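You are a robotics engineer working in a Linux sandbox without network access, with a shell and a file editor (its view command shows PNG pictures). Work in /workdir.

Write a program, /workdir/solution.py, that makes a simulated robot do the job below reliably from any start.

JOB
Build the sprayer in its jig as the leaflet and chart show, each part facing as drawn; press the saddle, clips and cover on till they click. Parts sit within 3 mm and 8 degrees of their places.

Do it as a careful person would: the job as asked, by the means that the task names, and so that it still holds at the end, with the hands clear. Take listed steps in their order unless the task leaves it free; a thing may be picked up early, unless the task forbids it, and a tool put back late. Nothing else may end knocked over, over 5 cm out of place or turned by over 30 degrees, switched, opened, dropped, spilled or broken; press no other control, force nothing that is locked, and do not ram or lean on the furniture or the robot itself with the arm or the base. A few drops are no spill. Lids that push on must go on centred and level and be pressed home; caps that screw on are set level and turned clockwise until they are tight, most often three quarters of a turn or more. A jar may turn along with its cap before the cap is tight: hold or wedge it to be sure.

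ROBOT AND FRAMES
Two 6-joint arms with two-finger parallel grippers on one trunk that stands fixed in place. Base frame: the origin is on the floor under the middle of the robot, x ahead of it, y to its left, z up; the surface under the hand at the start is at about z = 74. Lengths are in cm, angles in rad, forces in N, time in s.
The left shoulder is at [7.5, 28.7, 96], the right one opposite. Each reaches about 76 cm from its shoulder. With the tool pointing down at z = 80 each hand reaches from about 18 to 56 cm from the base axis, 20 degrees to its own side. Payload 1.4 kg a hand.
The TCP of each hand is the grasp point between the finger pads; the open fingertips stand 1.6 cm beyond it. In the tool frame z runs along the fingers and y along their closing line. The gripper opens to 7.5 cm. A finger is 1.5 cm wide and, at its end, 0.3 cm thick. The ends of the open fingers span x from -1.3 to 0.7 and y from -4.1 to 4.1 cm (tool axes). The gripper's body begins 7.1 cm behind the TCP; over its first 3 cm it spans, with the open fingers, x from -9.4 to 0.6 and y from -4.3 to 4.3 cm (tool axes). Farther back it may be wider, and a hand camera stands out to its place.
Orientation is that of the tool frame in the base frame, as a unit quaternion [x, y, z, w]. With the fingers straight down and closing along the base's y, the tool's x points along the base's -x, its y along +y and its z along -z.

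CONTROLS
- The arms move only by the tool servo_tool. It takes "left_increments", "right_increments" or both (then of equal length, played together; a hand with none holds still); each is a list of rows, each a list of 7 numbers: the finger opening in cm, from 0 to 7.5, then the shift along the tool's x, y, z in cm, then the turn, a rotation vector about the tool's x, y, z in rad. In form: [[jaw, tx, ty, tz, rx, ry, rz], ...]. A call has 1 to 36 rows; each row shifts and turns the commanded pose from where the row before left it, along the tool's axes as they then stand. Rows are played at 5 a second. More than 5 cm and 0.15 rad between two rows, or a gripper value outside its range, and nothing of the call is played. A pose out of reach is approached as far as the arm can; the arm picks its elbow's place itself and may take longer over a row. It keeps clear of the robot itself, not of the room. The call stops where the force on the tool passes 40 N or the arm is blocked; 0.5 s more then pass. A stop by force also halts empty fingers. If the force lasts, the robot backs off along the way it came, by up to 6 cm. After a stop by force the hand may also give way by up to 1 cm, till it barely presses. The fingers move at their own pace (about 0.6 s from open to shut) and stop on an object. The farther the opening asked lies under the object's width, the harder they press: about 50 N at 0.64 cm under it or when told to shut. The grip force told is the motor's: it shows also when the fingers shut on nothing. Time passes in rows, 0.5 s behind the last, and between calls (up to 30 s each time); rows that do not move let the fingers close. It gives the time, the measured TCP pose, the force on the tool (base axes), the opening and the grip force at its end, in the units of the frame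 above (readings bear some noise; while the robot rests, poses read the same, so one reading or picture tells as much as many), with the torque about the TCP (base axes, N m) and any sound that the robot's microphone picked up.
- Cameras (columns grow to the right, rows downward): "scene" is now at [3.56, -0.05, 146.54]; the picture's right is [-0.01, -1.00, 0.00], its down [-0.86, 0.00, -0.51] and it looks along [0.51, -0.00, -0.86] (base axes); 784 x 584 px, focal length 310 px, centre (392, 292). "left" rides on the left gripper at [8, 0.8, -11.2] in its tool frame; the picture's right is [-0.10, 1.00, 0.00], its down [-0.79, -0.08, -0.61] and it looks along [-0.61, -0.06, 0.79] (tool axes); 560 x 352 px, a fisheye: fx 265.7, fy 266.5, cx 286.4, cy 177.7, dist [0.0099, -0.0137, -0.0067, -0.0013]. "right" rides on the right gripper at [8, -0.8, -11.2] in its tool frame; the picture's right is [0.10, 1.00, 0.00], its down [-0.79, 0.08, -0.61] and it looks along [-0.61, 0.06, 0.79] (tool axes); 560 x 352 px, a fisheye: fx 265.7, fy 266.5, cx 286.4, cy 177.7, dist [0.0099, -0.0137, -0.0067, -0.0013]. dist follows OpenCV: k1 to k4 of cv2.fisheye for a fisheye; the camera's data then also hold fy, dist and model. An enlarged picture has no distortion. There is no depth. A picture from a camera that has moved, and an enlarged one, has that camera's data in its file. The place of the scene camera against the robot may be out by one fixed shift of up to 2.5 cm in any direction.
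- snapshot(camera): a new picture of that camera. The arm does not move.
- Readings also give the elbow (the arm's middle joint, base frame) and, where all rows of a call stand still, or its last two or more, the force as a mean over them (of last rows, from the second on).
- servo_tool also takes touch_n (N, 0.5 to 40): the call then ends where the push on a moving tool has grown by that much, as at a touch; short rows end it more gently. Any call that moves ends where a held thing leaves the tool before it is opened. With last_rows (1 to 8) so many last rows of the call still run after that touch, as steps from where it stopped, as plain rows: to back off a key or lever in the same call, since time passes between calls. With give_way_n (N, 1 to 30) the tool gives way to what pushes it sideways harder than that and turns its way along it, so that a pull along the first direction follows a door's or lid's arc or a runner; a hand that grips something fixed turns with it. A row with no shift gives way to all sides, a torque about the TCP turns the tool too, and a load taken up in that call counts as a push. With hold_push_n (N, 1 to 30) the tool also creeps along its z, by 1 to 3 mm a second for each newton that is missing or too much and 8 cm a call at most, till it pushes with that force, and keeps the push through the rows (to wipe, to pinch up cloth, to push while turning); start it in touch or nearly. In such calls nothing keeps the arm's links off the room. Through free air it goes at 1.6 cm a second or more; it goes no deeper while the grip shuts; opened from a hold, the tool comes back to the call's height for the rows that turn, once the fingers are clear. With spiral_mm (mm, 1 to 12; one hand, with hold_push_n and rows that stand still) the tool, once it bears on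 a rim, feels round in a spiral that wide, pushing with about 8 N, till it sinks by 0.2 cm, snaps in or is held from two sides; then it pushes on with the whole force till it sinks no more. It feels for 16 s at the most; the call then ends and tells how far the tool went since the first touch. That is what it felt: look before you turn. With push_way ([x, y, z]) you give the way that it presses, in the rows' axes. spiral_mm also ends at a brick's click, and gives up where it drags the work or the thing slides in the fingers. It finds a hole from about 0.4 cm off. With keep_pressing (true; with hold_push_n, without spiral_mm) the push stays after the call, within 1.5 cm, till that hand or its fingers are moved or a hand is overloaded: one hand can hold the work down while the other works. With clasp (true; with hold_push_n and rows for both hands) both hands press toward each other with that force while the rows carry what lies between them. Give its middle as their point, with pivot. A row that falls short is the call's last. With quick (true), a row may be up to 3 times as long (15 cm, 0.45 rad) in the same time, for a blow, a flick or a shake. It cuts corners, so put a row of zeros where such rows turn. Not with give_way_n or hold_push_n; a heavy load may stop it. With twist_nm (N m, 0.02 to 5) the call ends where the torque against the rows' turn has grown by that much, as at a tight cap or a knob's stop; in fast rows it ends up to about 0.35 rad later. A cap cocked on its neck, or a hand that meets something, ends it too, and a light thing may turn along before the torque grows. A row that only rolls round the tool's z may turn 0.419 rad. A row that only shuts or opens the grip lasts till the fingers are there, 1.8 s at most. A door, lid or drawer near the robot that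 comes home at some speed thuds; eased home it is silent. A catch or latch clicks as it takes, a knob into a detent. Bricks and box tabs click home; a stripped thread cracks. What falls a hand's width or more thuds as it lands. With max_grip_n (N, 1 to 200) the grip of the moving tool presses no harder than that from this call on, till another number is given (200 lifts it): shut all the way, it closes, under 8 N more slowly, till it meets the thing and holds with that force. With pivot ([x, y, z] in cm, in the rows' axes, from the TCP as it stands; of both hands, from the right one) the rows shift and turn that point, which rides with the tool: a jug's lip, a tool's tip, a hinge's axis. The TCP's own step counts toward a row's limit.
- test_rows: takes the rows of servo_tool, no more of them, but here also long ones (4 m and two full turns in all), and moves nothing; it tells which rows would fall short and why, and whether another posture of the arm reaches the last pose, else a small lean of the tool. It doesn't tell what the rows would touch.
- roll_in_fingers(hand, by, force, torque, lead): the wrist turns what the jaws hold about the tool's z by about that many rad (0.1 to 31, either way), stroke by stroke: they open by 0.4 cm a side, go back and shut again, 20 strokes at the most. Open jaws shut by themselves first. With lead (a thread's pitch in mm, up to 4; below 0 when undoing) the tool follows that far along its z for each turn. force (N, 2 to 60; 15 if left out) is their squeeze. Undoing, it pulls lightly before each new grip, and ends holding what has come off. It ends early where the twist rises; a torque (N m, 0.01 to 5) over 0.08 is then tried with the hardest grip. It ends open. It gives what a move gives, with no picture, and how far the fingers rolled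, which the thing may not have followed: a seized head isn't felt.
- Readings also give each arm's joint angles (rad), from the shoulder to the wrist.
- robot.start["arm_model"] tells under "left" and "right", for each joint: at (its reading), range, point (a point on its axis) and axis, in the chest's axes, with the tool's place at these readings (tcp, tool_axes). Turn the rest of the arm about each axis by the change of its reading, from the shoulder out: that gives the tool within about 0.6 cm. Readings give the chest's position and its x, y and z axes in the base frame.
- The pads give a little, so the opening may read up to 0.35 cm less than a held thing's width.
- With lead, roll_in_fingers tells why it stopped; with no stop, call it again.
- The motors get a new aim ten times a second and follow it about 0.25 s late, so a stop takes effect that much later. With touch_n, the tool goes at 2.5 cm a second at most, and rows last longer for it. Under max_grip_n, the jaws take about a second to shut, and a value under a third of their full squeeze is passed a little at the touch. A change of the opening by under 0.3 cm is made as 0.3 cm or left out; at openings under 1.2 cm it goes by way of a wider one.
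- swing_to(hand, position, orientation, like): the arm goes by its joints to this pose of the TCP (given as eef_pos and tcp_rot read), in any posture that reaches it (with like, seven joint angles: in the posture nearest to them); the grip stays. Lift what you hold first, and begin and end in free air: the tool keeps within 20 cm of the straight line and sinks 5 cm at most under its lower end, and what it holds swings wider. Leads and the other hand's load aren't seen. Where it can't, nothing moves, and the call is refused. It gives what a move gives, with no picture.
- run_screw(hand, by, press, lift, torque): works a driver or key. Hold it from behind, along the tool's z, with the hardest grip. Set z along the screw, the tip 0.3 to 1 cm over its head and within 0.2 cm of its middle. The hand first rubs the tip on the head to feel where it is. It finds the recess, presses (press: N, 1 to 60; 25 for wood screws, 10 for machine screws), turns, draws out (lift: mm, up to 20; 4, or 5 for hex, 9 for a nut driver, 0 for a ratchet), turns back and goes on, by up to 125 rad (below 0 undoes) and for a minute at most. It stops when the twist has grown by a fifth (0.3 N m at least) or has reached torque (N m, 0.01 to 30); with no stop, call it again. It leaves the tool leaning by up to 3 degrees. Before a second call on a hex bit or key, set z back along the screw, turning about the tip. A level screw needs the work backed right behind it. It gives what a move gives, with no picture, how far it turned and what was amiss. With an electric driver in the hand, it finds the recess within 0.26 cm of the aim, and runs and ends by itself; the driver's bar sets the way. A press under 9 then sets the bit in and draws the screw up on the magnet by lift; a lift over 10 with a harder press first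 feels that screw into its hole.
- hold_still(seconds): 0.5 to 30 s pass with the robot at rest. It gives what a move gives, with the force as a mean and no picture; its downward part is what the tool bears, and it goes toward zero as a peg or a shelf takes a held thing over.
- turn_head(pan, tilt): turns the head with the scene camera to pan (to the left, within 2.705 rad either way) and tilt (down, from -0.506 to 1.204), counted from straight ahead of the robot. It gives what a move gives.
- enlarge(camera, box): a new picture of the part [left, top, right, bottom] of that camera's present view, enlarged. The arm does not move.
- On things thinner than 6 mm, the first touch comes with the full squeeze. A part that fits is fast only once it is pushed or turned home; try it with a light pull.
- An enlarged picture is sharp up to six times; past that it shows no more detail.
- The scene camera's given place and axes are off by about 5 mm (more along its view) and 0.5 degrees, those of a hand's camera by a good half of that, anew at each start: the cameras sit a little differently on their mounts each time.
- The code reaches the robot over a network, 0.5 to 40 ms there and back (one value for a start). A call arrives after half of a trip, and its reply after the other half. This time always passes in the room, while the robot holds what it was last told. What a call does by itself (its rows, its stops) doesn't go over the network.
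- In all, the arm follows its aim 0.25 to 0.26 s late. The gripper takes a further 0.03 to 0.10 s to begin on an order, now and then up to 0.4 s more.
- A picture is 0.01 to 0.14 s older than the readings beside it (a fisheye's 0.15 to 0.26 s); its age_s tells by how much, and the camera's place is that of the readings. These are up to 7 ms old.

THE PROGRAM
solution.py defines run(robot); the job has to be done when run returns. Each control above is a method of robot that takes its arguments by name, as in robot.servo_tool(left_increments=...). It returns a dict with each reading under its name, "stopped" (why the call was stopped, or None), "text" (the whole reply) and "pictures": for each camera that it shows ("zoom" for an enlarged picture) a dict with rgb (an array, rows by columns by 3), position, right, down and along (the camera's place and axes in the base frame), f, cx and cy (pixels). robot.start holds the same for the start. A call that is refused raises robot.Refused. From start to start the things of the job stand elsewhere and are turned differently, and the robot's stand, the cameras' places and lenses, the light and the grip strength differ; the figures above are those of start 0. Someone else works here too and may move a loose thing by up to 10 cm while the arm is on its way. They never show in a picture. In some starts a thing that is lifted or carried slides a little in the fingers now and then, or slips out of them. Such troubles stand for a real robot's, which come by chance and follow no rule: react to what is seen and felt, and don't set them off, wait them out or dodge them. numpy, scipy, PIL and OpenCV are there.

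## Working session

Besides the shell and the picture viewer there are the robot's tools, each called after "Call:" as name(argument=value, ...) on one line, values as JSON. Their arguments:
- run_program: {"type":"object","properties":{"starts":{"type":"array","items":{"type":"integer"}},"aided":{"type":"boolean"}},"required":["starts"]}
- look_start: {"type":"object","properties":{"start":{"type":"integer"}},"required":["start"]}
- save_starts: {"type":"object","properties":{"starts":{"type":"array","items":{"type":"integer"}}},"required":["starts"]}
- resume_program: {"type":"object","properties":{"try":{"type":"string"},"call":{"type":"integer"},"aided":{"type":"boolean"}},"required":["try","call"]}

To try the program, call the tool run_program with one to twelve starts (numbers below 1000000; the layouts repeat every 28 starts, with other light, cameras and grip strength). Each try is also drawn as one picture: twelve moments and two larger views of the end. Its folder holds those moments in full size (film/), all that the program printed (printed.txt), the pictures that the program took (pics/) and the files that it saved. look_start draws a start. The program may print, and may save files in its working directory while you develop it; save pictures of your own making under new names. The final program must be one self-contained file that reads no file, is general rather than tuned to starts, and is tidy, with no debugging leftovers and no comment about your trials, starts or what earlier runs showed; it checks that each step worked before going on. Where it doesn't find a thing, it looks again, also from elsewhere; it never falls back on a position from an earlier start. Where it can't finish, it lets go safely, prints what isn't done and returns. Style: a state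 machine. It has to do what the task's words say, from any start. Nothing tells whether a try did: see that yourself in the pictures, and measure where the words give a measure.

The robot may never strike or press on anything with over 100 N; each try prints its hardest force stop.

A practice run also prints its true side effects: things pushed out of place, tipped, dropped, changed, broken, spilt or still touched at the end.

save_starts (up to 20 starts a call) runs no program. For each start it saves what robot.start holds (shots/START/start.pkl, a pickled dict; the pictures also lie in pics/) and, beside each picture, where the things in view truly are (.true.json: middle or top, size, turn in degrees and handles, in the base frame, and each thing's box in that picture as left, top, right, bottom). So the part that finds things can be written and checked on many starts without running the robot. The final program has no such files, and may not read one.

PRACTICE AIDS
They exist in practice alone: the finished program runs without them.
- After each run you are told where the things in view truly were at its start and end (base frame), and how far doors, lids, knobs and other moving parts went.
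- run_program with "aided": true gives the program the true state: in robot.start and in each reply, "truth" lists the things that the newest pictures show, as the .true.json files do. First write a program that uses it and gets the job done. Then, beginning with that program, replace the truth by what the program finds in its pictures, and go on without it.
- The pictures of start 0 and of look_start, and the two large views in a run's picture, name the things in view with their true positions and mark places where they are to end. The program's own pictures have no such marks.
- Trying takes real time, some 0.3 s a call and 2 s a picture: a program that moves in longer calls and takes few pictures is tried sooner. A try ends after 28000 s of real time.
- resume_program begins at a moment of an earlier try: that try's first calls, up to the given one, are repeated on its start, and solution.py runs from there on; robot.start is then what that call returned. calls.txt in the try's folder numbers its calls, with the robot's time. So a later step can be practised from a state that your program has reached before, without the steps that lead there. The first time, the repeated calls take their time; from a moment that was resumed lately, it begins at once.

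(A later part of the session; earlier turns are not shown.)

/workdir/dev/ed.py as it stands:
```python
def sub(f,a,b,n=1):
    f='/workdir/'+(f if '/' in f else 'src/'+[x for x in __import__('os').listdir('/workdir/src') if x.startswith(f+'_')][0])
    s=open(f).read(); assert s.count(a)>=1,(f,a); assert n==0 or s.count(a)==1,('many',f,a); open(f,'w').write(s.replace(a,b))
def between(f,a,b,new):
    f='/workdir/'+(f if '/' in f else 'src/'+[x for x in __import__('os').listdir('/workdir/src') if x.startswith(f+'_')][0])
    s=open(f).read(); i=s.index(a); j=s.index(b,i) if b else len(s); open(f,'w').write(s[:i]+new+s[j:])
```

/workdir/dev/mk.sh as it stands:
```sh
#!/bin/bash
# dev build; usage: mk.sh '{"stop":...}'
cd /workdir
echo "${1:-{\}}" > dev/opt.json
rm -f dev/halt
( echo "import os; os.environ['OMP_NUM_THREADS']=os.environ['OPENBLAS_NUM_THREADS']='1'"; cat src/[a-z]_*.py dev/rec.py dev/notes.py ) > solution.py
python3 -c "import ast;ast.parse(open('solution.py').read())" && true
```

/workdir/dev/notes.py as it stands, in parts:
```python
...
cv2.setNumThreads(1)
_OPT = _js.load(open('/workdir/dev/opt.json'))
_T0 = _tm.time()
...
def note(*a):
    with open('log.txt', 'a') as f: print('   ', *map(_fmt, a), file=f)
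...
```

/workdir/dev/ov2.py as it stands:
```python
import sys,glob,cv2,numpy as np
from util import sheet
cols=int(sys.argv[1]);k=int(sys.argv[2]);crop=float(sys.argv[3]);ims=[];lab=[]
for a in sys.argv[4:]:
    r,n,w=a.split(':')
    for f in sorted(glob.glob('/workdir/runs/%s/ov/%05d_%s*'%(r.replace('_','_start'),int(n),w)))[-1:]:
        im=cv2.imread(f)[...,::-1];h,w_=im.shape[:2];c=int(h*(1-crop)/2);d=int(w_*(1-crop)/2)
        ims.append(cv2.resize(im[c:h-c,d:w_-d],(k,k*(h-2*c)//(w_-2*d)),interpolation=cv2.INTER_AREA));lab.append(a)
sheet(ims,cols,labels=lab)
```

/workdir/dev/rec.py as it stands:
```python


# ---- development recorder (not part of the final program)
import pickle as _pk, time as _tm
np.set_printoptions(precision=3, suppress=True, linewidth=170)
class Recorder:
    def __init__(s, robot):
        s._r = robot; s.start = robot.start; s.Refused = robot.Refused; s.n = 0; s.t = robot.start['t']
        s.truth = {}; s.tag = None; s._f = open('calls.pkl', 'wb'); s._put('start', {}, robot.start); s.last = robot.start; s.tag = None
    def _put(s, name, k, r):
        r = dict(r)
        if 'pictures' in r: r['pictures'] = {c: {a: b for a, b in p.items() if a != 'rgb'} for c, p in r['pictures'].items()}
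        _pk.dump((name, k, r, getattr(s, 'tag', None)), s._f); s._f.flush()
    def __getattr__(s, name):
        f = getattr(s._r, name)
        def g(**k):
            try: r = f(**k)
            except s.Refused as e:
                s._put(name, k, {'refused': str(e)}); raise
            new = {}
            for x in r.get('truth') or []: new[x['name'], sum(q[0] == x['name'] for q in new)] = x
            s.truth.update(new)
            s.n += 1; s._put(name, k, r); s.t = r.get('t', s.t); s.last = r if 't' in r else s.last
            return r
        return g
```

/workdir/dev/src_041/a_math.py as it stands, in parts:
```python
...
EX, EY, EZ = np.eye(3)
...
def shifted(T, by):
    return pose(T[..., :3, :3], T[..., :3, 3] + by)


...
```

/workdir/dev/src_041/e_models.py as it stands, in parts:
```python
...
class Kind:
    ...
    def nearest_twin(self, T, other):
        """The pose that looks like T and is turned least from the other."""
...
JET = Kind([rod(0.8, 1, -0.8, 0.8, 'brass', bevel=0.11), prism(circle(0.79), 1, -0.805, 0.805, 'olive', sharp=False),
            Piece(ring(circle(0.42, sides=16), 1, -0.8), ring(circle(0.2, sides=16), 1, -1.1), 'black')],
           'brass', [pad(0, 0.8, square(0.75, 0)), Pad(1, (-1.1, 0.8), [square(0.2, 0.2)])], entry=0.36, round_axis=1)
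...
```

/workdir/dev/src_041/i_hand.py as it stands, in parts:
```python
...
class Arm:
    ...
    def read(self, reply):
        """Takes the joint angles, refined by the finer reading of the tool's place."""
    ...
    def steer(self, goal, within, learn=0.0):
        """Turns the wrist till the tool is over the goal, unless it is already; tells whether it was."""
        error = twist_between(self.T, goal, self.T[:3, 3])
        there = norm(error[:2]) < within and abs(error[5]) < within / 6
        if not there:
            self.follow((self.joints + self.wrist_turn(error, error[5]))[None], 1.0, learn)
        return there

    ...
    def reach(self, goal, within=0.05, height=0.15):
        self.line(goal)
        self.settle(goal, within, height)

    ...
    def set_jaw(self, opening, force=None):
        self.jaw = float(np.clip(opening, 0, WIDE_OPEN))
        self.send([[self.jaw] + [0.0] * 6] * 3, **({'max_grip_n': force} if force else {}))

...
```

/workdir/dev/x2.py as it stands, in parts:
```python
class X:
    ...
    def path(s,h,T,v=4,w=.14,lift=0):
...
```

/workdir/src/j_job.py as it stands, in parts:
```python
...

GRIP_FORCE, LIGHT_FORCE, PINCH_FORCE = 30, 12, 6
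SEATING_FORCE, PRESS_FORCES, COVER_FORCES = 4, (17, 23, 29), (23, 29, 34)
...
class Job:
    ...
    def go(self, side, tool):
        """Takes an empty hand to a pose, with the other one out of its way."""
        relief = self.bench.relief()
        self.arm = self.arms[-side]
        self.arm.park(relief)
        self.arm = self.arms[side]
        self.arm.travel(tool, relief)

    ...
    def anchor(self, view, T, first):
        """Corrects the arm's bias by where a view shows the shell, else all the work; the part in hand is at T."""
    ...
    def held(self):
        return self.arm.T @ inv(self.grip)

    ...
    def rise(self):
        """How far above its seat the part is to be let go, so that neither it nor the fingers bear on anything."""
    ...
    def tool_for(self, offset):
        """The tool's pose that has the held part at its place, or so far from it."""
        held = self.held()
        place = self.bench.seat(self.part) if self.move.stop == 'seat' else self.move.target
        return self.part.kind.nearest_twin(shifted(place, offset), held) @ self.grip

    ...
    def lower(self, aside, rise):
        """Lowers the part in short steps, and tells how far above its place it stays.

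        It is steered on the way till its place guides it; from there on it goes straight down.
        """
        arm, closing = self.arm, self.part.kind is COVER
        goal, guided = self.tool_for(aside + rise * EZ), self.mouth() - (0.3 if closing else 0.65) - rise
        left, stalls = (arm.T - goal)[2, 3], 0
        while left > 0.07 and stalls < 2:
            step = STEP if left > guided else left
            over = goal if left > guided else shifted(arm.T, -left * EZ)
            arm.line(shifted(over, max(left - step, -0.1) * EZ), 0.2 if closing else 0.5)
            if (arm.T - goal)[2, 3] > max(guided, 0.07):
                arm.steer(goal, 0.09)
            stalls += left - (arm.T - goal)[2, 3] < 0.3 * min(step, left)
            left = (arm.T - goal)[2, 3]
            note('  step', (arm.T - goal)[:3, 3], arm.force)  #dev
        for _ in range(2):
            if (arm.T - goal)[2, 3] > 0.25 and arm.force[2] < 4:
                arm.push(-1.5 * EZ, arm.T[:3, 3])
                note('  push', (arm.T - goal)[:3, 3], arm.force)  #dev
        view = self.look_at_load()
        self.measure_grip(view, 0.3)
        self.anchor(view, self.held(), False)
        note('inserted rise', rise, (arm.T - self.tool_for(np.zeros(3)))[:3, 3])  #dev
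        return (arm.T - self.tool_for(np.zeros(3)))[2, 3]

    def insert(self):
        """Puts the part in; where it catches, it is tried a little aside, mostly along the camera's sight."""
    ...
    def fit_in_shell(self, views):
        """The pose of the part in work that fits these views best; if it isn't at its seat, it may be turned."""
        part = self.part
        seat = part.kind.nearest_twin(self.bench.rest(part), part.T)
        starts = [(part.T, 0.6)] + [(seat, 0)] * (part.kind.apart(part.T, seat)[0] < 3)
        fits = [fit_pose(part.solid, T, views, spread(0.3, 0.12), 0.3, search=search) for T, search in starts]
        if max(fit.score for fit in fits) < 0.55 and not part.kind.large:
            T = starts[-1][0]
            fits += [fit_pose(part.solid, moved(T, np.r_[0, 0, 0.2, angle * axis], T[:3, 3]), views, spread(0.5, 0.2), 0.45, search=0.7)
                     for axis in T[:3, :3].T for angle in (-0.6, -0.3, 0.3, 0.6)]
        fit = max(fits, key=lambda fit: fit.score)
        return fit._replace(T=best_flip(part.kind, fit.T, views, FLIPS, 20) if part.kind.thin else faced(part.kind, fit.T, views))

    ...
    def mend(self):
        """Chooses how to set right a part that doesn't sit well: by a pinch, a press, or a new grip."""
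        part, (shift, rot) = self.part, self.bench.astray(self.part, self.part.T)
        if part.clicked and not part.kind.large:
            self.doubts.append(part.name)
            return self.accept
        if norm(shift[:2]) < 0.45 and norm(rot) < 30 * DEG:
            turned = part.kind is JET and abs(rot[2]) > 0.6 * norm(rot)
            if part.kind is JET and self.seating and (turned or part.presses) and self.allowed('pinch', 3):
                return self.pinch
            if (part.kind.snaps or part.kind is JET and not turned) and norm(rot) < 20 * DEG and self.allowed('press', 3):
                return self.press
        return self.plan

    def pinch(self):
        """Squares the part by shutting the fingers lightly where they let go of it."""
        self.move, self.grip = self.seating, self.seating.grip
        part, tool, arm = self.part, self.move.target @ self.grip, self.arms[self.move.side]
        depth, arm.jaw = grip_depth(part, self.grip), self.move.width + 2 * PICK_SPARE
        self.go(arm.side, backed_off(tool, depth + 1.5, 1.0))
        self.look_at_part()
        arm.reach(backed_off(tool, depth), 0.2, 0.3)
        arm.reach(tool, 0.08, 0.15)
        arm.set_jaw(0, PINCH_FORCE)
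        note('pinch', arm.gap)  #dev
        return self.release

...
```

```bash
cd /workdir; python3 - <<'E'
import sys
sys.path.insert(0,'/workdir/dev')
from ed import *
sub('j', '''        self.anchor(view, self.held(), False)
        note('inserted rise\'''', '''        self.anchor(view, self.held(), False)
        for _ in range(3 * (self.part.kind is JET)):
            note('  steer', (arm.T - self.tool_for(aside))[:3, 3])  #dev
            arm.steer(self.tool_for(aside), 0.09, 0.4)
        note('inserted rise\'''')
sub('j', '''        """Squares the part by shutting the fingers lightly where they let go of it."""
        self.move, self.grip = self.seating, self.seating.grip
        part, tool, arm = self.part, self.move.target @ self.grip, self.arms[self.move.side]
''', '''        """Squares the part by shutting the fingers lightly over its seat, as high as they let go of it."""
        self.move, self.grip = self.seating, self.seating.grip
        part, arm = self.part, self.arms[self.move.side]
        seat = part.kind.nearest_twin(self.bench.seat(part), self.move.target)
        tool = shifted(seat, (self.move.target - seat)[2, 3] * EZ) @ self.grip
''')
sub('j', "        arm.reach(tool, 0.08, 0.15)\n        arm.set_jaw(0, PINCH_FORCE)\n        note('pinch', arm.gap)  #dev", "        arm.reach(tool, 0.06, 0.15)\n        arm.set_jaw(0, PINCH_FORCE)\n        note('pinch', arm.gap, (arm.T - tool)[:3, 3])  #dev")
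E
sed -n 25,75p dev/notes.py; dev/mk.sh '{"resume":["042_start116",325],"stop":"lamp board"}'; ls runs/042_start116/states | head -100 | tr '\n' ' '
```

```text
    _os.makedirs('states', exist_ok=True)
    b = _io.BytesIO(); p = _P(b); p.names = _named()
    p.names.update({id(k.solid): n + '.solid' for n, k in globals().items() if isinstance(k, Kind)})
    p.dump((job, state.__name__, {h: {k: v for k, v in q.items()} for h, q in r.start['pictures'].items() if h != 'scene'} if 0 else None))
    name = 'states/%05d.pkl' % r.n
    if not _os.path.exists(name): open(name, 'wb').write(zlib.compress(b.getvalue(), 1))
    stop = _OPT.get('stop')
    if stop and state.__name__ == 'choose' and any(p.built and p.name == stop for p in job.bench.parts): raise SystemExit
    if _os.path.exists('/workdir/dev/halt'): raise SystemExit
def load_state(path, robot):
    import zlib
    u = _U(_io.BytesIO(zlib.decompress(open(path, 'rb').read()))); u.robot = robot
    u.persistent_load = lambda k: robot if k == 'robot' else eval(k, globals())
    return u.load()
def resumed(robot):
    try:
        if robot.start['t'] == 0:
            job = Job(robot)
            if _OPT.get('drill'): _drill(job)
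            job.run(job.set_up)
        else:
            run, n = _OPT['resume']; robot.n = n
            job, state, _ = load_state('/workdir/runs/%s/states/%05d.pkl' % (run, n), robot)
            _arm = globals()['Arm']; globals()['Arm'] = lambda *a: None
            fresh = Job(robot); globals()['Arm'] = _arm
            for o, new in [(job, fresh), (job.bench, Bench())] + [(p, Part(p.name, p.kind)) for p in job.bench.parts]:
                for k, v in vars(new).items(): vars(o).setdefault(k, v)
            exec(_OPT.get('patch', ''), dict(globals(), job=job))
            if _OPT.get('x'): exec(open('/workdir/dev/' + _OPT['x']).read(), dict(globals(), job=job))
            job.run(getattr(job, _OPT.get('state') or state))
    except SystemExit:
        print('halted')
    print('calls', robot.n, 'sim', robot.t, 'real', round(_tm.time() - _T0))
    return True
def _draw(view, things):
    im = np.clip((view.raw * np.float32(view.gain) / 255) ** .8 * 255, 0, 255).astype(np.uint8)
    for s, T, col in things:
        for p in visible_edges(s, T, view, step=3, most=4000).pixels:
            u, v = np.round(p).astype(int)
            if 0 <= u < im.shape[1] and 0 <= v < im.shape[0]: im[v, u] = col
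    return im
def _save(name, im):
    _os.makedirs('ov', exist_ok=True); cv2.imwrite('ov/%s.jpg' % name, im[..., ::-1], [1, 92])
def note_fit(job, what, view, part, A, B, score, solid=None, count=None, quiet=0):
    solid = solid or part.solid
    if B is None: note(what, 'NONE'); _save('%05d_%s' % (job.robot.n, what), _draw(view, [])); return
    if part is not None and not part.kind.large: B = part.kind.nearest_twin(B, A)
    H = job.arm.T; d = twist_between(A, B, H[:3, 3] if solid.radius > 8 else A[:3, 3])
    if what == 'held': d = np.r_[d[:3] @ H[:3, :3], d[3:] @ H[:3, :3]]
    if not quiet: note(job.robot.n, what, score, d[:3], (d[3:] / DEG).round(1), '' if count is None else 'n%d' % count, 's%.1f%%' % (100 * _SIZE[0]))
    with open('fits.pkl', 'ab') as f: _pk.dump((job.robot.n, what, job.part.name, A, B, score, view.T, view.f, view.centre, H, job.arm.gap, job.arm.side, _SIZE[0], job.arm.joints, job.arm.bias), f)
00000.pkl 00041.pkl 00051.pkl 00061.pkl 00064.pkl 00065.pkl 00069.pkl 00073.pkl 00074.pkl 00082.pkl 00085.pkl 00086.pkl 00097.pkl 00101.pkl 00105.pkl 00108.pkl 00116.pkl 00119.pkl 00120.pkl 00139.pkl 00147.pkl 00151.pkl 00156.pkl 00167.pkl 00170.pkl 00171.pkl 00179.pkl 00186.pkl 00190.pkl 00195.pkl 00203.pkl 00206.pkl 00207.pkl 00210.pkl 00214.pkl 00215.pkl 00225.pkl 00228.pkl 00229.pkl 00233.pkl 00245.pkl 00249.pkl 00254.pkl 00263.pkl 00266.pkl 00267.pkl 00274.pkl 00277.pkl 00281.pkl 00286.pkl 00293.pkl 00296.pkl 00297.pkl 00309.pkl 00312.pkl 00316.pkl 00325.pkl 00339.pkl 00343.pkl 00352.pkl 00363.pkl 00365.pkl 00374.pkl 00384.pkl 00388.pkl 00397.pkl 00410.pkl 00411.pkl 00414.pkl 00423.pkl 00436.pkl 00437.pkl 00440.pkl 00449.pkl 00456.pkl 00459.pkl 00460.pkl 00470.pkl 00479.pkl 00483.pkl 00489.pkl 00500.pkl 00503.pkl 00504.pkl 00507.pkl 00511.pkl 00512.pkl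 00524.pkl 00527.pkl 00528.pkl 00531.pkl 00535.pkl 00536.pkl 00550.pkl 00553.pkl 00554.pkl 00562.pkl 00566.pkl 00567.pkl 00573.pkl 
```

```bash
cd /workdir; dev/mk.sh '{"resume":["042_start116",325],"stop":"brass jet"}'
```

```text
(no output)
```

Call:
resume_program(try="042_start116", call=325)

```text
start 116: the program ran to its end; ended at 692 s after 91 calls; force stops 0; side effects: none; picture: runs/043_start116/film.png
truly, at the start (base frame, cm): lower shell middle [63.4, 36.1, 75.8], turned -98.0 degrees; pump motor middle [44.8, 49.5, 76.1], turned -85.0 degrees; water pump middle [35.0, 43.2, 75.3], turned -90.0 degrees; inline filter middle [52.5, -1.4, 75.9], turned -26.0 degrees; inlet valve middle [48.4, 56.1, 75.0], turned -163.0 degrees; lamp board middle [40.7, 40.0, 76.4], turned -90.0 degrees; brass jet middle [42.7, 57.1, 74.8], turned 17.0 degrees; battery cell middle [53.9, 10.9, 75.9], turned -89.0 degrees; control board middle [41.7, -19.8, 76.1], turned -83.0 degrees; charging board middle [45.0, -25.5, 76.1], turned -83.0 degrees; trigger switch middle [34.9, -26.5, 74.3], turned -110.0 degrees; motor saddle middle [49.1, 36.2, 75.0], turned -52.0 degrees; cell clip middle [39.2, -43.0, 74.6], turned 71.0 degrees; cell clip middle [44.3, -3.3, 75.2], turned -44.0 degrees; vented cover middle [63.2, -25.5, 75.3], turned -83.0 degrees; kitting board middle [42.2, -24.4, 75.0], turned -83.0 degrees
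truly, at the end (base frame, cm): lower shell middle [55.8, 7.1, 77.3], turned -89.0 degrees; pump motor middle [61.7, 13.6, 78.0], turned -89.0 degrees; water pump middle [61.8, 9.0, 78.1], turned -90.0 degrees; inline filter middle [61.8, 4.9, 78.0], turned -90.0 degrees; inlet valve middle [61.2, 1.2, 78.2], turned -89.0 degrees; lamp board middle [40.7, 40.0, 76.4], turned -90.0 degrees; brass jet middle [62.0, -2.6, 77.9], turned -91.0 degrees; battery cell middle [40.2, 20.0, 74.9], turned 60.0 degrees; control board middle [41.7, -19.8, 76.1], turned -83.0 degrees; charging board middle [45.0, -25.5, 76.1], turned -83.0 degrees; trigger switch middle [34.9, -26.5, 74.3], turned -110.0 degrees; motor saddle middle [49.1, 36.2, 75.0], turned -52.0 degrees; cell clip middle [39.2, -43.0, 74.6], turned 71.0 degrees; cell clip middle [44.3, -3.3, 75.2], turned -44.0 degrees; vented cover middle [63.2, -25.5, 75.3], turned -83.0 degrees; kitting board middle [42.2, -24.4, 75.0], turned -83.0 degrees
halted
calls 416 sim 691.5 real 981
```

```bash
cd /workdir; d=$(ls -d runs/043*); cut -c1-170 $d/log.txt | grep -v "base\|flips"
```

```text
325 t=511 real=732 mend brass jet
325 t=511 real=732 pinch brass jet
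    pinch 2.22 [0.15 -0.22 0.29]
337 t=536 real=767 release brass jet
    released 2.72 [-0.008 0.008 -0.020]
341 t=544 real=779 check brass jet
    346 placed0 0.64 [-0.090 -0.030 -0.029] [7.40 -0.10 -12.20] n184 s1.3%
    CHECK brass jet 0.09 18.24
    350 placed0 0.68 [-0.12 -0.04 -0.00] [13.50 -0.10 -10.40] n278 s0.4%
    CHECK brass jet 0.12 16.02
350 t=562 real=809 mend brass jet
350 t=562 real=809 pinch brass jet
    pinch 1.70 [0.065 0.012 0.025]
358 t=580 real=833 release brass jet
    released 2.69 [0.023 -0.010 0.001]
362 t=586 real=842 check brass jet
    367 placed0 0.62 [-0.052 -0.033 -0.025] [7.40 -0.10 -11.70] n182 s1.4%
    CHECK brass jet 0.05 17.37
    371 placed0 0.67 [-0.072 -0.041 0.001] [13.60 -0.10 -10.10] n288 s0.2%
    CHECK brass jet 0.08 15.51
371 t=604 real=869 mend brass jet
371 t=604 real=869 pinch brass jet
    pinch 1.69 [0.019 0.023 -0.012]
381 t=625 real=887 release brass jet
    released 2.68 [0.031 0.020 0.013]
385 t=631 real=892 check brass jet
    390 placed0 0.66 [-0.037 -0.031 -0.040] [6.80 -0.10 -10.90] n180 s1.2%
    CHECK brass jet 0.04 16.22
    394 placed0 0.70 [-0.064 -0.038 -0.004] [12.80 -0.10 -9.10] n279 s0.4%
    CHECK brass jet 0.07 14.01
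394 t=648 real=917 mend brass jet
394 t=648 real=917 plan brass jet
    L w1.9 c7.2 [60.88 -3.18 79.40] t52 az-0 r0 sl3.5 -> [61.01 -2.95 79.81] t50 az-1 r13 sl3.9 aside
394 t=648 real=918 approach brass jet
    reach [0.024 -0.039 0.028] [0.00 -0.40 -0.70] open 0.60
406 t=670 real=945 grasp brass jet
    gap 2.18 1.90 F [0.70 -1.60 -1.30]
407 t=676 real=956 let_go brass jet
410 t=680 real=961 relocate brass jet
410 t=680 real=961 choose brass jet
410 t=680 real=961 check brass jet
    416 placed0 0.72 [0.043 -0.033 -0.041] [8.00 -0.10 -2.70] n167 s-1.0%
    CHECK brass jet 0.04 4.15
416 t=692 real=981 accept brass jet
416 t=692 real=981 choose brass jet
```

```bash
cd /workdir; python3 - <<'E'
import sys
sys.path.insert(0,'/workdir/dev')
from ed import *
sub('j', '''        seat = part.kind.nearest_twin(self.bench.seat(part), self.move.target)
        tool = shifted(seat, (self.move.target - seat)[2, 3] * EZ) @ self.grip
''', '''        seat = part.kind.nearest_twin(self.bench.seat(part), self.move.target)
        tool = shifted(seat, self.rise() * EZ) @ self.grip
''')
sub('j','"""Squares the part by shutting the fingers lightly over its seat, as high as they let go of it."""','"""Squares the part by shutting the fingers on it over its seat, as low as they can go."""')
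sub('j','GRIP_FORCE, LIGHT_FORCE, PINCH_FORCE = 30, 12, 6','GRIP_FORCE, LIGHT_FORCE, PINCH_FORCE = 30, 12, 20')
E
dev/mk.sh '{"resume":["042_start116",325],"stop":"brass jet"}'
```

```text
(no output)
```

Call:
resume_program(try="042_start116", call=325)

```text
start 116: the program ran to its end; ended at 637 s after 72 calls; force stops 0; side effects: none; picture: runs/044_start116/film.png
truly, at the start (base frame, cm): lower shell middle [63.4, 36.1, 75.8], turned -98.0 degrees; pump motor middle [44.8, 49.5, 76.1], turned -85.0 degrees; water pump middle [35.0, 43.2, 75.3], turned -90.0 degrees; inline filter middle [52.5, -1.4, 75.9], turned -26.0 degrees; inlet valve middle [48.4, 56.1, 75.0], turned -163.0 degrees; lamp board middle [40.7, 40.0, 76.4], turned -90.0 degrees; brass jet middle [42.7, 57.1, 74.8], turned 17.0 degrees; battery cell middle [53.9, 10.9, 75.9], turned -89.0 degrees; control board middle [41.7, -19.8, 76.1], turned -83.0 degrees; charging board middle [45.0, -25.5, 76.1], turned -83.0 degrees; trigger switch middle [34.9, -26.5, 74.3], turned -110.0 degrees; motor saddle middle [49.1, 36.2, 75.0], turned -52.0 degrees; cell clip middle [39.2, -43.0, 74.6], turned 71.0 degrees; cell clip middle [44.3, -3.3, 75.2], turned -44.0 degrees; vented cover middle [63.2, -25.5, 75.3], turned -83.0 degrees; kitting board middle [42.2, -24.4, 75.0], turned -83.0 degrees
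truly, at the end (base frame, cm): lower shell middle [55.9, 6.9, 77.3], turned -91.0 degrees; pump motor middle [62.0, 13.2, 78.0], turned -91.0 degrees; water pump middle [61.9, 8.6, 78.1], turned -91.0 degrees; inline filter middle [61.8, 4.5, 78.0], turned -91.0 degrees; inlet valve middle [61.0, 0.8, 78.2], turned -91.0 degrees; lamp board middle [40.7, 40.0, 76.4], turned -90.0 degrees; brass jet middle [61.7, -2.9, 78.0], turned -93.0 degrees; battery cell middle [40.2, 20.0, 74.9], turned 60.0 degrees; control board middle [41.7, -19.8, 76.1], turned -83.0 degrees; charging board middle [45.0, -25.5, 76.1], turned -83.0 degrees; trigger switch middle [34.9, -26.5, 74.3], turned -110.0 degrees; motor saddle middle [49.1, 36.2, 75.0], turned -52.0 degrees; cell clip middle [39.2, -43.0, 74.6], turned 71.0 degrees; cell clip middle [44.3, -3.3, 75.2], turned -44.0 degrees; vented cover middle [63.2, -25.5, 75.3], turned -83.0 degrees; kitting board middle [42.2, -24.4, 75.0], turned -83.0 degrees
halted
calls 397 sim 636.7 real 162
```

```bash
cd /workdir; d=$(ls -d runs/044*); cut -c1-170 $d/log.txt | grep -v "base\|flips"
```

```text
325 t=511 real=1 mend brass jet
325 t=511 real=1 pinch brass jet
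    pinch 1.53 [0.15 -0.14 0.30]
338 t=533 real=23 release brass jet
    released 2.74 [0.030 -0.021 0.019]
342 t=539 real=29 check brass jet
    347 placed0 0.68 [0.010 -0.029 -0.003] [8.70 -0.10 -6.60] n173 s0.9%
    CHECK brass jet 0.04 9.98
    351 placed0 0.64 [0.014 -0.030 -0.012] [7.70 -0.10 -7.70] n284 s1.5%
    CHECK brass jet 0.03 11.42
351 t=557 real=53 mend brass jet
351 t=557 real=53 pinch brass jet
    pinch 1.56 [0.14 -0.02 0.13]
363 t=579 real=78 release brass jet
    released 2.67 [-0.08 0.07 -0.09]
367 t=585 real=84 check brass jet
    372 placed0 0.73 [-0.067 -0.035 -0.030] [6.20 -0.10 -5.30] n157 s-0.3%
    CHECK brass jet 0.07 7.86
    376 placed0 0.69 [-0.09 -0.04 0.00] [11.20 -0.10 -4.60] n283 s0.5%
    CHECK brass jet 0.10 7.40
376 t=602 real=112 mend brass jet
376 t=602 real=112 pinch brass jet
    pinch 1.56 [0.02 -0.09 0.18]
388 t=624 real=139 release brass jet
    released 2.74 [0.005 -0.004 0.054]
392 t=631 real=148 check brass jet
    397 placed0 0.73 [0.030 -0.047 -0.004] [9.60 -0.10 0.40] n171 s1.6%
    CHECK brass jet 0.05 1.94
397 t=637 real=161 accept brass jet
397 t=637 real=162 choose brass jet
```

```bash
cd /workdir; sed -i "s/self.allowed('pinch', 3)/self.allowed('pinch', 4)/" src/j_job.py; cat dev/flow.sh; grep -n "plan .*board\|plan .*clip\|plan .*switch" runs/042_start115/log.txt | cut -c1-60 | tr '\n' ';'
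```

```text
#!/bin/bash
# flow.sh RUN FROM [TO]: condensed log
awk -v a=$2 -v b=${3:-99999} '/^[0-9]+ t=/{n=$1} n>=a&&n<=b' /workdir/runs/$1/log.txt | grep -v "^ *\(step\|align\|inserted\|released\|[0-9]* base\|touch\|push\|TRAVEL\|REPLY\|scan\)" | sed -E 's/ t=[0-9]+ real=[0-9]+//; s/ (board|shell|cover)$//; s/ s-?[0-9.]+%//; s/^ +/ /' | awk '/^[0-9]/{printf "\n%s",$0;next}{printf " |%s",substr($0,1,110)}'; echo
302:422 t=669 real=1282 plan lamp board;330:451 t=708 real=1343 plan lamp board;365:491 t=761 real=1439 plan trigger switch;432:570 t=882 real=1684 plan charging board;469:618 t=942 real=1791 plan control board;510:663 t=1006 real=1929 plan control board;550:713 t=1077 real=2084 plan control board;587:753 t=1131 real=2195 plan far cell clip;605:778 t=1167 real=2253 plan far cell clip;648:831 t=1250 real=2405 plan near cell clip;666:857 t=1291 real=2462 plan near cell clip;683:880 t=1316 real=2520 plan near cell clip;701:903 t=1360 real=2576 plan near cell clip;
```

```bash
cd /workdir; dev/flow.sh 042_start115 618 752 | cut -c1-330
```

```text
618 accept charging
618 choose charging
618 plan control | R w0.2 c2.4 [34.01 -30.60 78.72] t0 az-85 r0 sl20.5 -> [42.36 -1.41 80.59] t0 az-49 r0 sl3.0 seat
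618 approach control | 620 sight 0.64 [-0.13 0.22 0.05] [1.30 0.50 -0.20]  | 622 sight 0.59 [0.030 0.039 0.006] [0.50 0.50 0.10]  | reach [0.066 -0.005 0.085] [0.50 0.20 0.00] open 1.80
625 grasp control | gap 0.04 0.16 F [-0.20 0.00 -0.60] | 628 held 0.63 [-0.08 0.09 0.01] [-2.30 -0.10 -0.30] n118
628 carry control
629 align control | 630 held 0.57 [0.005 0.004 -0.005] [0.20 -0.10 -0.20] n117 | 634 held 0.65 [0.009 0.001 -0.017] [-0.10 0.10 0.10] n119
634 insert control | 641 held 0.68 [-0.001 -0.000 0.004] [0.000 -0.000 0.000] n120 | STOPPED Stopped('stopped in row 2 (right hand): the held thing left the tool; the commanded pose is now the m
652 recover control
654 choose control
654 check control | flips [0.00 -44.36 -48.93 -27.89] | 659 placed0 0.74 [-0.23 -0.02 0.25] [-0.50 11.30 -1.50] n296 | CHECK control board 0.35 11.44 | flips [0.00 -60.46 -74.41 -62.88] | 663 placed0 0.57 [-0.22 0.00 0.25] [0.20 11.20 -1.50] n607 | CHECK control board 0.33 11.29
663 mend control
663 plan control | R w0.2 c3.3 [46.04 -1.40 80.08] t11 az1 r0 sl4.1 -> [45.84 -1.32 80.35] t23 az1 r0 sl8.0 seat
663 approach control | reach [-0.021 -0.048 -0.042] [-3.90 -3.30 -0.30] open 1.80
676 grasp control | gap 0.04 0.16 F [0.60 0.60 0.80] | 679 held 0.46 [0.04 0.04 -0.11] [-0.50 0.40 0.50] n249
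679 carry control
680 align control | 681 held 0.45 [-0.011 0.019 0.024] [-0.60 -0.00 -0.10] n243 | 686 held 0.50 [-0.030 0.054 0.071] [-1.60 -0.20 0.20] n249
691 insert control | 700 held 0.41 [0.050 -0.050 -0.014] [2.20 -0.10 -0.20] n233
700 release control
704 check control | flips [0.00 -40.54 -33.98 -7.82] | 709 placed0 0.64 [-0.30 0.06 0.28] [-3.10 10.80 -0.20] n409 | CHECK control board 0.42 11.28 | flips [0.00 -37.23 -33.14 -26.68] | 713 placed0 0.60 [-0.30 0.10 0.28] [-1.40 10.80 -0.40] n707 | CHECK control board 0.42 10.91
713 mend control
713 plan control | R w0.2 c3.3 [45.95 -1.19 80.13] t12 az-5 r1 sl3.8 -> [45.84 -1.32 80.35] t23 az1 r0 sl8.0 seat
713 approach control | reach [-0.007 -0.050 0.049] [-1.70 0.00 -0.40] open 1.80
722 grasp control | gap 0.04 0.16 F [2.40 1.00 1.30] | 725 held 0.47 [0.09 0.07 0.03] [-1.50 0.40 0.40] n257
725 carry control
726 align control | 727 held 0.46 [0.007 0.008 -0.039] [-0.20 0.10 -0.10] n255 | 731 held 0.45 [-0.005 -0.012 0.036] [0.20 -0.10 0.20] n256
736 insert control | 744 held 0.53 [-0.019 0.034 0.001] [-1.20 -0.10 0.10] n240
744 release control
748 check control | flips [0.00 10.68 17.66 -34.63] | 753 placed0 0.81 [-0.046 0.049 0.044] [-1.10 -0.00 -0.10] n360 | CHECK control board 0.08 1.13
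```

```bash
cd /workdir; for f in runs/042*/log.txt; do awk '/^[0-9]+ t=/{st=$4; p=$5} /flips/{if(NF>=5 && p!="lamp") {m=$3; gsub(/\]/,"",$5); if($4>m)m=$4; if($5>m)m=$5; printf "%s:%s:%.0f ", substr(st,1,2),substr(p,1,2), m}}' $f; echo; done; sed -n '/^634 t/,/^654 t/p' runs/042_start115/log.txt | cut -c1-150;  sed -n '/^691 t/,/^704 t/p' runs/042_start115/log.txt | cut -c1-150; sed -n '/^736 t/,/^748 t/p' runs/042_start115/log.txt | cut -c1-150; cd dev;  python3 ov2.py 3 420 1.0 042_115:641:held 042_115:663:placed0 042_115:663:placed1 042_115:700:held 042_115:753:placed0 042_115:753:placed1
```

```text
ch:ch:-51 ch:co:-37 
ch:ch:-40 ch:co:-28 
ch:ch:-60 ch:co:8 
ch:ch:-49 ch:co:-44 ch:co:-63 ch:co:-8 ch:co:-33 ch:co:18 
ch:ch:-50 ch:co:-60 ch:co:-89 ch:co:-71 
ch:ch:-59 ch:co:-81 
ch:ch:-47 ch:co:0 
ch:ch:-81 ch:co:-35 
ch:ch:-40 ch:co:-72 
ch:ch:-50 ch:co:-23 
ch:ch:-63 ch:co:-38 
ch:ch:-60 ch:co:-29 
634 t=965 real=1844 insert control board
      step [0.04 -0.05 1.76] [-1.90 -2.00 -0.50]
      step [-0.02 -0.04 1.94] [-0.40 0.50 -0.50]
      push [-0.03 -0.05 1.76] [1.00 1.10 -0.30]
      push [-0.08 -0.07 1.54] [1.10 0.90 -0.10]
    641 held 0.68 [-0.001 -0.000 0.004] [0.000 -0.000 0.000] n120 s0.0%
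    641 base 0.71 [0.001 0.003 0.029] [0.00 -0.00 0.10] n298 s-0.0%
    inserted rise 0.00 [-0.08 -0.07 1.50]
      step [0.11 0.04 1.70] [3.90 2.50 -0.10]
    REPLY 986.10 stopped in row 2 (right hand): the held thing left the tool; the commanded pose is now the measured one [] ['stopped in row 2 (right 
    STOPPED Stopped('stopped in row 2 (right hand): the held thing left the tool; the commanded pose is now the measured one') gap 0.00 [0.30 0.80 0.0
652 t=986 real=1882 recover control board
654 t=989 real=1887 choose control board
691 t=1043 real=2010 insert control board
      step [0.10 0.11 1.35] [0.50 -0.90 0.10]
      step [-0.09 0.12 0.95] [-0.30 -0.50 0.30]
      step [-0.05 0.06 0.84] [1.20 0.80 3.70]
      step [-0.03 0.07 0.73] [-3.90 -2.50 1.80]
      push [-0.06 0.10 0.66] [-1.00 -1.00 2.90]
      push [-0.03 0.08 0.36] [-1.60 -1.10 2.90]
    700 held 0.41 [0.050 -0.050 -0.014] [2.20 -0.10 -0.20] n233 s-0.0%
    700 base 0.81 [-0.035 -0.063 -0.049] [-0.10 -0.00 0.00] n381 s-0.0%
    inserted rise 0.00 [-0.05 0.15 0.41]
700 t=1053 real=2038 release control board
    released 1.03 [-0.11 -0.09 -0.17]
704 t=1060 real=2049 check control board
736 t=1110 real=2153 insert control board
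      step [0.04 0.06 1.51] [0.50 0.70 -0.60]
      step [0.02 0.08 1.08] [0.60 0.20 0.80]
      step [0.07 0.04 0.71] [1.20 0.90 1.30]
      step [0.08 0.07 0.25] [-0.20 -0.50 1.10]
      step [0.10 0.10 0.19] [0.40 -0.40 2.40]
      step [0.10 0.10 0.20] [0.50 0.20 2.10]
    744 held 0.53 [-0.019 0.034 0.001] [-1.20 -0.10 0.10] n240 s0.0%
    744 base 0.77 [-0.028 0.019 -0.033] [-0.00 0.00 0.10] n368 s0.0%
    inserted rise 0.00 [0.14 0.08 0.24]
744 t=1119 real=2171 release control board
    released 1.03 [-0.086 -0.001 -0.083]
748 t=1126 real=2178 check control board
```

View /tmp/a.png

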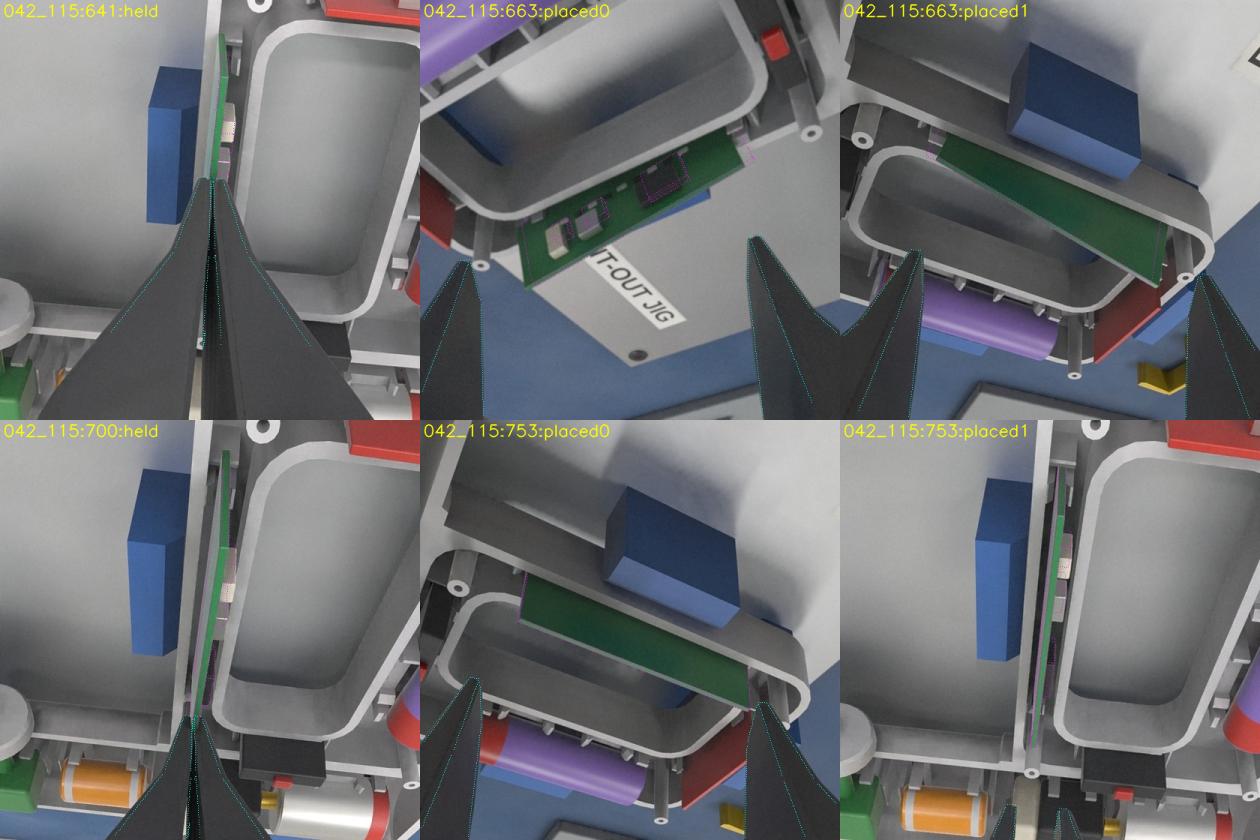

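```bash
cd /workdir; sed -i 's/views, FLIPS, 20)/views, FLIPS, 35)/' src/j_job.py; cat > dev/m_ins.py <<'E'
import glob,re,sys
for f in sorted(glob.glob('/workdir/runs/0[34]*_start*/log.txt')):
    run=f.split('/')[-2]
    if run[:3] not in sys.argv[1:]: continue
    L=open(f).read().split('\n');mv='';out=[];st=''
    for l in L:
        m=re.match(r'(\d+) t=\d+ real=\d+ (\w+) (.*)',l)
        if m:
            if st=='insert' and (sum(o[0]=='=' for o in out)>1 or m[2]!='release'): print(run.replace('_start','_'),n,cur,mv,'::',' '.join(out)[:200],'->',m[2])
            n,st,cur=m.groups();out=[]
            continue
        m=re.match(r'\s+([LR]) (w\S+) .*-> \[.*\] (t\d+ az\S+) r\S+ (\S+) (seat|aside|slot|block)',l)
        if m: mv=' '.join(m.groups())
        m=re.match(r'\s+(step|push) \[(.*?)\] \[(.*?)\]',l)
        if m and st=='insert': out.append('%s%.2f/%.0f'%('p'*(m[1]=='push'),float(m[2].split()[2]),float(m[3].split()[2])))
        m=re.match(r'\s+inserted rise (\S+) \[(.*)\]',l)
        if m: out.append('=[%s]'%m[2])
E
python3 dev/m_ins.py 039 042
```

```text
039_64 592 charging board R w0.2 t22 az88 sl3.3 seat :: 1.55/-1 1.44/1 p1.03/0 p0.77/1 =[-0.02 -0.13 0.76] 1.51/0 1.21/0 0.80/-1 0.18/1 0.14/1 0.16/1 =[-0.01 -0.17 0.13] -> release
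039_64 832 motor saddle L w3.6 t38 az-92 sl2.3 seat :: 0.36/2 0.36/2 p0.33/3 p0.25/6 =[-0.02 0.04 0.65] 0.75/1 0.79/2 p0.77/2 p0.62/4 =[0.11 -0.18 0.90] 0.47/2 0.46/2 0.42/3 p0.46/6 =[0.00 0.11 0.63] 0.43/2 0.39/3 p0.33/4 =[0.03 0.11 0.63] 0.44/3 0.44/2 0 -> lay_aside
039_64 953 motor saddle L w3.6 t23 az-91 sl2.1 seat :: 0.30/-1 0.23/3 0.24/1 =[-0.05 -0.08 0.51] 0.50/3 0.51/3 p0.47/6 =[0.09 0.27 0.78] 0.33/-1 0.31/2 0.27/2 p0.23/3 =[0.01 -0.10 0.50] 0.30/2 0.30/2 0.36/1 p0.29/2 p0.27/4 =[-0.02 -0.05 0.49] 0.27/3 0.27/ -> lay_aside
039_66 826 motor saddle L w3.6 t45 az-89 sl3.7 seat :: 0.17/1 0.21/-2 =[-0.02 0.05 0.52] 0.56/1 0.53/1 p0.50/2 p0.38/3 =[0.04 -0.19 0.76] 0.34/1 0.44/0 0.37/1 p0.29/2 p0.19/4 =[0.01 0.14 0.51] 0.46/0 0.43/3 0.44/1 p0.37/3 p0.29/6 =[0.05 0.06 0.52] 0.45/0  -> lay_aside
039_67 454 lamp board R w0.2 t45 az-0 sl3.8 seat :: 1.26/0 1.31/-1 1.30/0 p1.05/2 p1.01/4 =[-0.06 0.02 1.10] 1.68/0 1.50/0 1.30/0 1.16/-0 1.11/1 1.16/1 p1.11/2 p1.04/4 =[-0.24 0.01 1.09] 1.45/1 1.19/1 0.80/0 0.15/1 0.15/0 0.15/1 =[0.26 0.01 0.02] -> release
039_69 609 control board R w0.2 t30 az1 sl3.8 seat :: 1.14/0 1.06/1 1.05/1 p1.02/3 p0.99/4 =[0.01 0.03 1.10] 1.58/-0 1.13/0 0.71/0 0.39/-0 0.27/3 0.27/2 0.27/3 p0.20/5 =[-0.21 0.01 0.21] -> release
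039_69 882 near cell clip L w2.7 t0 az-29 sl4.4 seat :: 0.36/0 0.21/1 0.21/1 0.21/2 =[-0.00 -0.01 0.52] 0.18/2 0.22/1 0.26/-0 p0.21/3 =[0.19 -0.06 0.46] 0.46/3 0.45/3 p0.44/5 =[-0.45 0.03 0.54] 0.33/2 0.21/1 0.08/2 0.09/1 0.09/2 =[-0.10 0.00 0.25] -> release
039_71 431 trigger switch L w2.8 t45 az0 sl3.5 seat :: 0.68/0 0.67/0 0.79/-0 p0.71/1 p0.63/2 =[-0.20 -0.14 0.72] 0.41/0 0.31/0 0.27/1 p-0.01/2 =[0.12 -0.02 -0.04] -> release
039_71 565 control board R w0.2 t23 az0 sl2.4 seat :: 1.44/-0 1.18/-0 1.07/2 p1.03/2 p1.00/6 =[-0.03 0.08 1.08] 1.39/-1 1.12/1 1.17/1 1.37/-1 p1.15/0 p1.05/1 =[-0.31 -0.01 1.06] 1.51/0 1.23/-0 0.68/0 0.38/0 0.33/3 p0.28/3 p0.21/4 =[0.29 0.08 0.22] -> release
039_76 1089 vented cover R w1.5 t53 az-3 sl3.3 seat :: 0.84/1 0.71/-0 0.67/1 p0.64/2 p0.55/4 =[0.21 0.05 1.11] 1.02/-0 1.00/0 p0.93/1 p0.86/2 =[0.19 -0.00 1.22] 0.72/-0 0.31/1 0.05/-0 =[-0.34 -0.10 0.37] -> release
039_81 486 trigger switch L w2.8 t38 az-0 sl2.8 seat :: 0.73/-0 0.56/2 0.58/0 0.22/-0 0.13/-0 0.49/0 p0.23/1 =[0.16 -0.12 0.27] 0.19/0 -0.02/1 =[0.18 -0.05 -0.05] -> release
042_112 662 motor saddle L w3.6 t45 az-92 sl2.8 seat :: 0.43/1 0.30/-1 p0.19/2 =[-0.01 0.09 0.48] 0.54/2 0.46/2 0.45/1 p0.39/2 p0.34/4 =[0.06 -0.07 0.70] 0.34/1 0.31/3 p0.25/4 =[-0.01 0.00 0.51] 0.29/3 0.32/2 p0.30/3 p0.13/5 =[0.02 0.08 0.47] 0.42/2 0.43/2 -> lay_aside
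042_113 599 control board R w0.2 t30 az1 sl3.8 seat :: 1.10/1 1.09/2 1.10/3 p1.06/4 =[0.13 0.01 1.11] 1.15/1 0.90/0 0.70/0 0.47/1 0.39/2 0.39/2 p0.25/3 p0.21/5 =[-0.24 -0.03 0.29] -> release
042_115 285 inline filter R w1.8 t22 az91 sl2.4 seat :: 0.84/0 0.64/-1 0.64/-0 p0.65/-0 p0.37/1 =[-0.33 -0.30 0.37] 0.72/-1 0.54/0 0.32/-1 0.42/-1 0.29/2 0.43/-0 p0.29/0 p0.24/3 =[-0.02 0.20 0.31] 0.45/1 0.38/1 0.44/0 p0.40/2 p0.29/1 =[0.16 -0.03 0.27] -> release
042_115 634 control board R w0.2 t0 az-49 sl3.0 seat :: 1.76/-0 1.94/-0 p1.76/-0 p1.54/-0 =[-0.08 -0.07 1.50] 1.70/-0 -> recover
042_115 929 near cell clip R w2.7 t15 az1 sl4.5 seat :: 0.44/1 0.43/0 p0.39/1 p0.37/3 =[-0.02 -0.07 0.65] 0.43/1 0.43/3 p0.40/4 p0.36/5 =[0.13 -0.07 0.66] 0.18/2 0.21/0 0.20/1 =[-0.24 -0.04 0.38] -> release
042_116 656 charging board R w0.2 t37 az89 sl3.4 seat :: 1.29/0 1.22/0 1.14/0 p1.02/3 p0.94/3 =[0.03 0.07 1.05] 1.04/0 0.66/1 0.26/-0 0.27/1 0.29/2 p0.24/3 =[0.02 -0.24 0.14] -> release
042_116 711 control board R w0.2 t30 az-1 sl2.1 seat :: 1.20/0 1.07/1 0.97/2 p0.95/1 p0.74/2 =[-0.06 0.04 0.76] 1.30/1 0.98/1 0.56/2 0.44/3 0.47/2 p0.16/2 =[-0.26 0.05 0.17] -> release
042_117 153 water pump L w3.5 t23 az1 sl3.0 seat :: 1.47/1 1.44/3 p1.42/3 p1.34/4 =[0.06 0.00 1.53] 1.28/0 0.90/0 0.86/-0 0.90/-0 p0.86/2 p0.80/5 =[0.18 0.00 0.67] 0.92/-0 0.93/-1 0.89/-2 p0.69/2 p0.65/2 =[0.12 0.02 0.67] 1.61/0 1.54/-1 p1.55/2 p1.50/3 -> lay_aside
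042_117 378 inlet valve L w1.8 t45 az-89 sl1.7 seat :: 0.80/-1 0.34/-0 0.26/1 0.29/2 p0.21/2 =[0.01 0.04 0.28] 0.30/-0 0.03/1 =[-0.03 -0.29 -0.05] -> release
042_119 749 motor saddle L w3.6 t53 az-91 sl2.9 seat :: 0.18/1 0.17/2 0.15/2 =[0.03 -0.04 0.49] 0.41/-0 0.31/-0 0.33/1 p0.25/2 =[-0.11 -0.25 0.48] 0.01/-0 =[-0.00 0.22 0.22] -> release
042_120 386 lamp board L w0.2 t38 az-2 sl3.5 seat :: 1.73/-1 1.66/0 1.54/0 p1.00/1 p0.97/2 =[-0.41 0.03 1.05] 1.47/-0 1.08/1 0.84/0 -0.03/2 =[0.081 0.012 -0.065] -> release
042_120 728 motor saddle L w3.6 t38 az-92 sl2.5 seat :: 0.35/2 0.33/3 p0.33/4 =[0.01 0.08 0.64] 0.47/3 0.44/2 p0.39/4 p0.36/5 =[0.08 -0.19 0.68] 0.47/1 0.41/0 0.42/3 p0.37/4 =[-0.01 0.29 0.53] 0.41/3 0.40/2 p0.38/3 p0.33/4 =[0.05 0.06 0.63] 0.52/3 0.50/2 p -> lay_aside
042_121 867 vented cover R w1.5 t38 az0 sl2.5 seat :: 0.76/1 0.78/0 0.89/1 p0.77/-0 p0.78/2 =[0.12 0.07 1.26] 0.09/1 -0.01/-0 =[-0.05 -0.13 0.28] -> release
042_123 165 water pump L w3.5 t45 az-1 sl1.9 seat :: 1.08/0 1.01/0 1.06/1 p0.95/2 p0.88/2 =[0.16 -0.03 0.84] 1.33/-1 1.02/0 1.03/-0 1.01/1 p0.98/2 p0.84/2 =[0.26 -0.06 0.88] 1.43/-1 1.24/-1 0.92/0 0.70/-0 0.09/-0 0.02/0 =[0.11 -0.01 0.07] -> release
042_123 230 pump motor L w4.2 t45 az-1 sl4.1 seat :: 0.72/-1 0.52/-0 0.34/0 0.30/0 0.22/-1 =[0.32 -0.09 0.35] 0.69/0 0.34/0 0.18/-0 -0.12/-0 =[0.41 -0.05 -0.05] -> release
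042_123 302 inlet valve R w2.2 t45 az-1 sl1.6 seat :: 0.90/0 0.58/-1 0.71/-1 p0.55/2 p0.51/4 =[-0.13 0.02 0.36] 1.22/-0 0.96/-0 0.82/-1 0.04/-0 =[0.16 0.03 -0.07] -> release
```

```bash
cd /workdir; grep -h "^    [LR] w[0-9.]* .*seat" -A0 /dev/null; for r in 039_start64 039_start66 042_start112 042_start120 042_start119 042_start113 042_start114 042_start115 042_start116 042_start117 042_start118 042_start121 042_start122 042_start123; do echo $r $(awk '/^[0-9]+ t=/{p=$5" "$6; st=$4} p=="motor saddle" && /^    [LR] w.*seat/{print "|",$1,$2,$(NF-4),$(NF-3),$(NF-2)} p=="motor saddle" && /inserted rise/{print "r"$3,$6} p=="motor saddle" && /placed0/{print "("$6")"}' runs/$r/log.txt | tr '\n' ' ' | cut -c1-230); done; ls runs/042_start112/ov | awk -F_ '$1>=655 && $1<=720' | grep held| tr '\n' ' '
```

```text
039_start64 | L w3.6 t38 az-92 r0 r0.25 0.65] r0.25 0.90] r0.25 0.63] r0.25 0.63] r0.25 0.63] r0.25 0.88] r0.25 0.55] | L w3.6 t23 az-91 r0 r0.25 0.51] r0.25 0.78] r0.25 0.50] r0.25 0.49] r0.25 0.45] r0.25 0.76] r0.25 0.52] | L w1.2 t23 az-2
039_start66 | L w3.6 t45 az-89 r0 r0.25 0.52] r0.25 0.76] r0.25 0.51] r0.25 0.52] r0.25 0.51] r0.25 0.81] r0.25 0.47] | L w3.6 t23 az-89 r0 r0.25 0.27] (0.17]) (0.044])
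042_start112 | L w3.6 t45 az-92 r0 r0.25 0.48] r0.25 0.70] r0.25 0.51] r0.25 0.47] r0.25 0.46] r0.25 0.78] r0.25 0.46] | L w3.6 t38 az-92 r0 r0.25 0.31] (0.16]) (0.040])
042_start120 | L w3.6 t38 az-92 r0 r0.25 0.64] r0.25 0.68] r0.25 0.53] r0.25 0.63] r0.25 0.66] r0.25 0.71] r0.25 0.50] | L w3.6 t23 az-92 r0 r0.25 0.24] (0.16]) (0.036])
042_start119 | L w3.6 t53 az-91 r0 r0.25 0.49] r0.25 0.48] r0.25 0.22] (0.17]) (0.032])
042_start113 | L w3.6 t53 az-89 r0 r0.25 0.21] (0.17]) (0.036])
042_start114 | L w1.2 t30 az1 r0 r0.25 0.25] (0.16]) (0.042])
042_start115 | L w3.6 t53 az-89 r0 r0.25 0.22] (0.17]) (0.040])
042_start116 | L w1.2 t30 az-1 r0 r0.25 0.24] (0.16]) (0.037])
042_start117 | L w3.6 t53 az-89 r0 | L w3.6 t53 az-89 r0 r0.25 0.07] (0.18]) (0.045])
042_start118 | L w3.6 t53 az-89 r0 r0.25 0.28] (0.17]) (0.047])
042_start121 | L w1.2 t23 az-0 r0 r0.25 0.23] (0.16]) (0.039])
042_start122 | L w3.6 t45 az-89 r0 | L w3.6 t53 az-89 r0 r0.25 0.26] (0.18]) (0.046])
042_start123 | L w1.2 t38 az-1 r0 r0.25 0.23] (0.16]) (0.038])
00657_held.jpg 00666_held.jpg 00676_held.jpg 00686_held.jpg 00698_held.jpg 00709_held.jpg 
```

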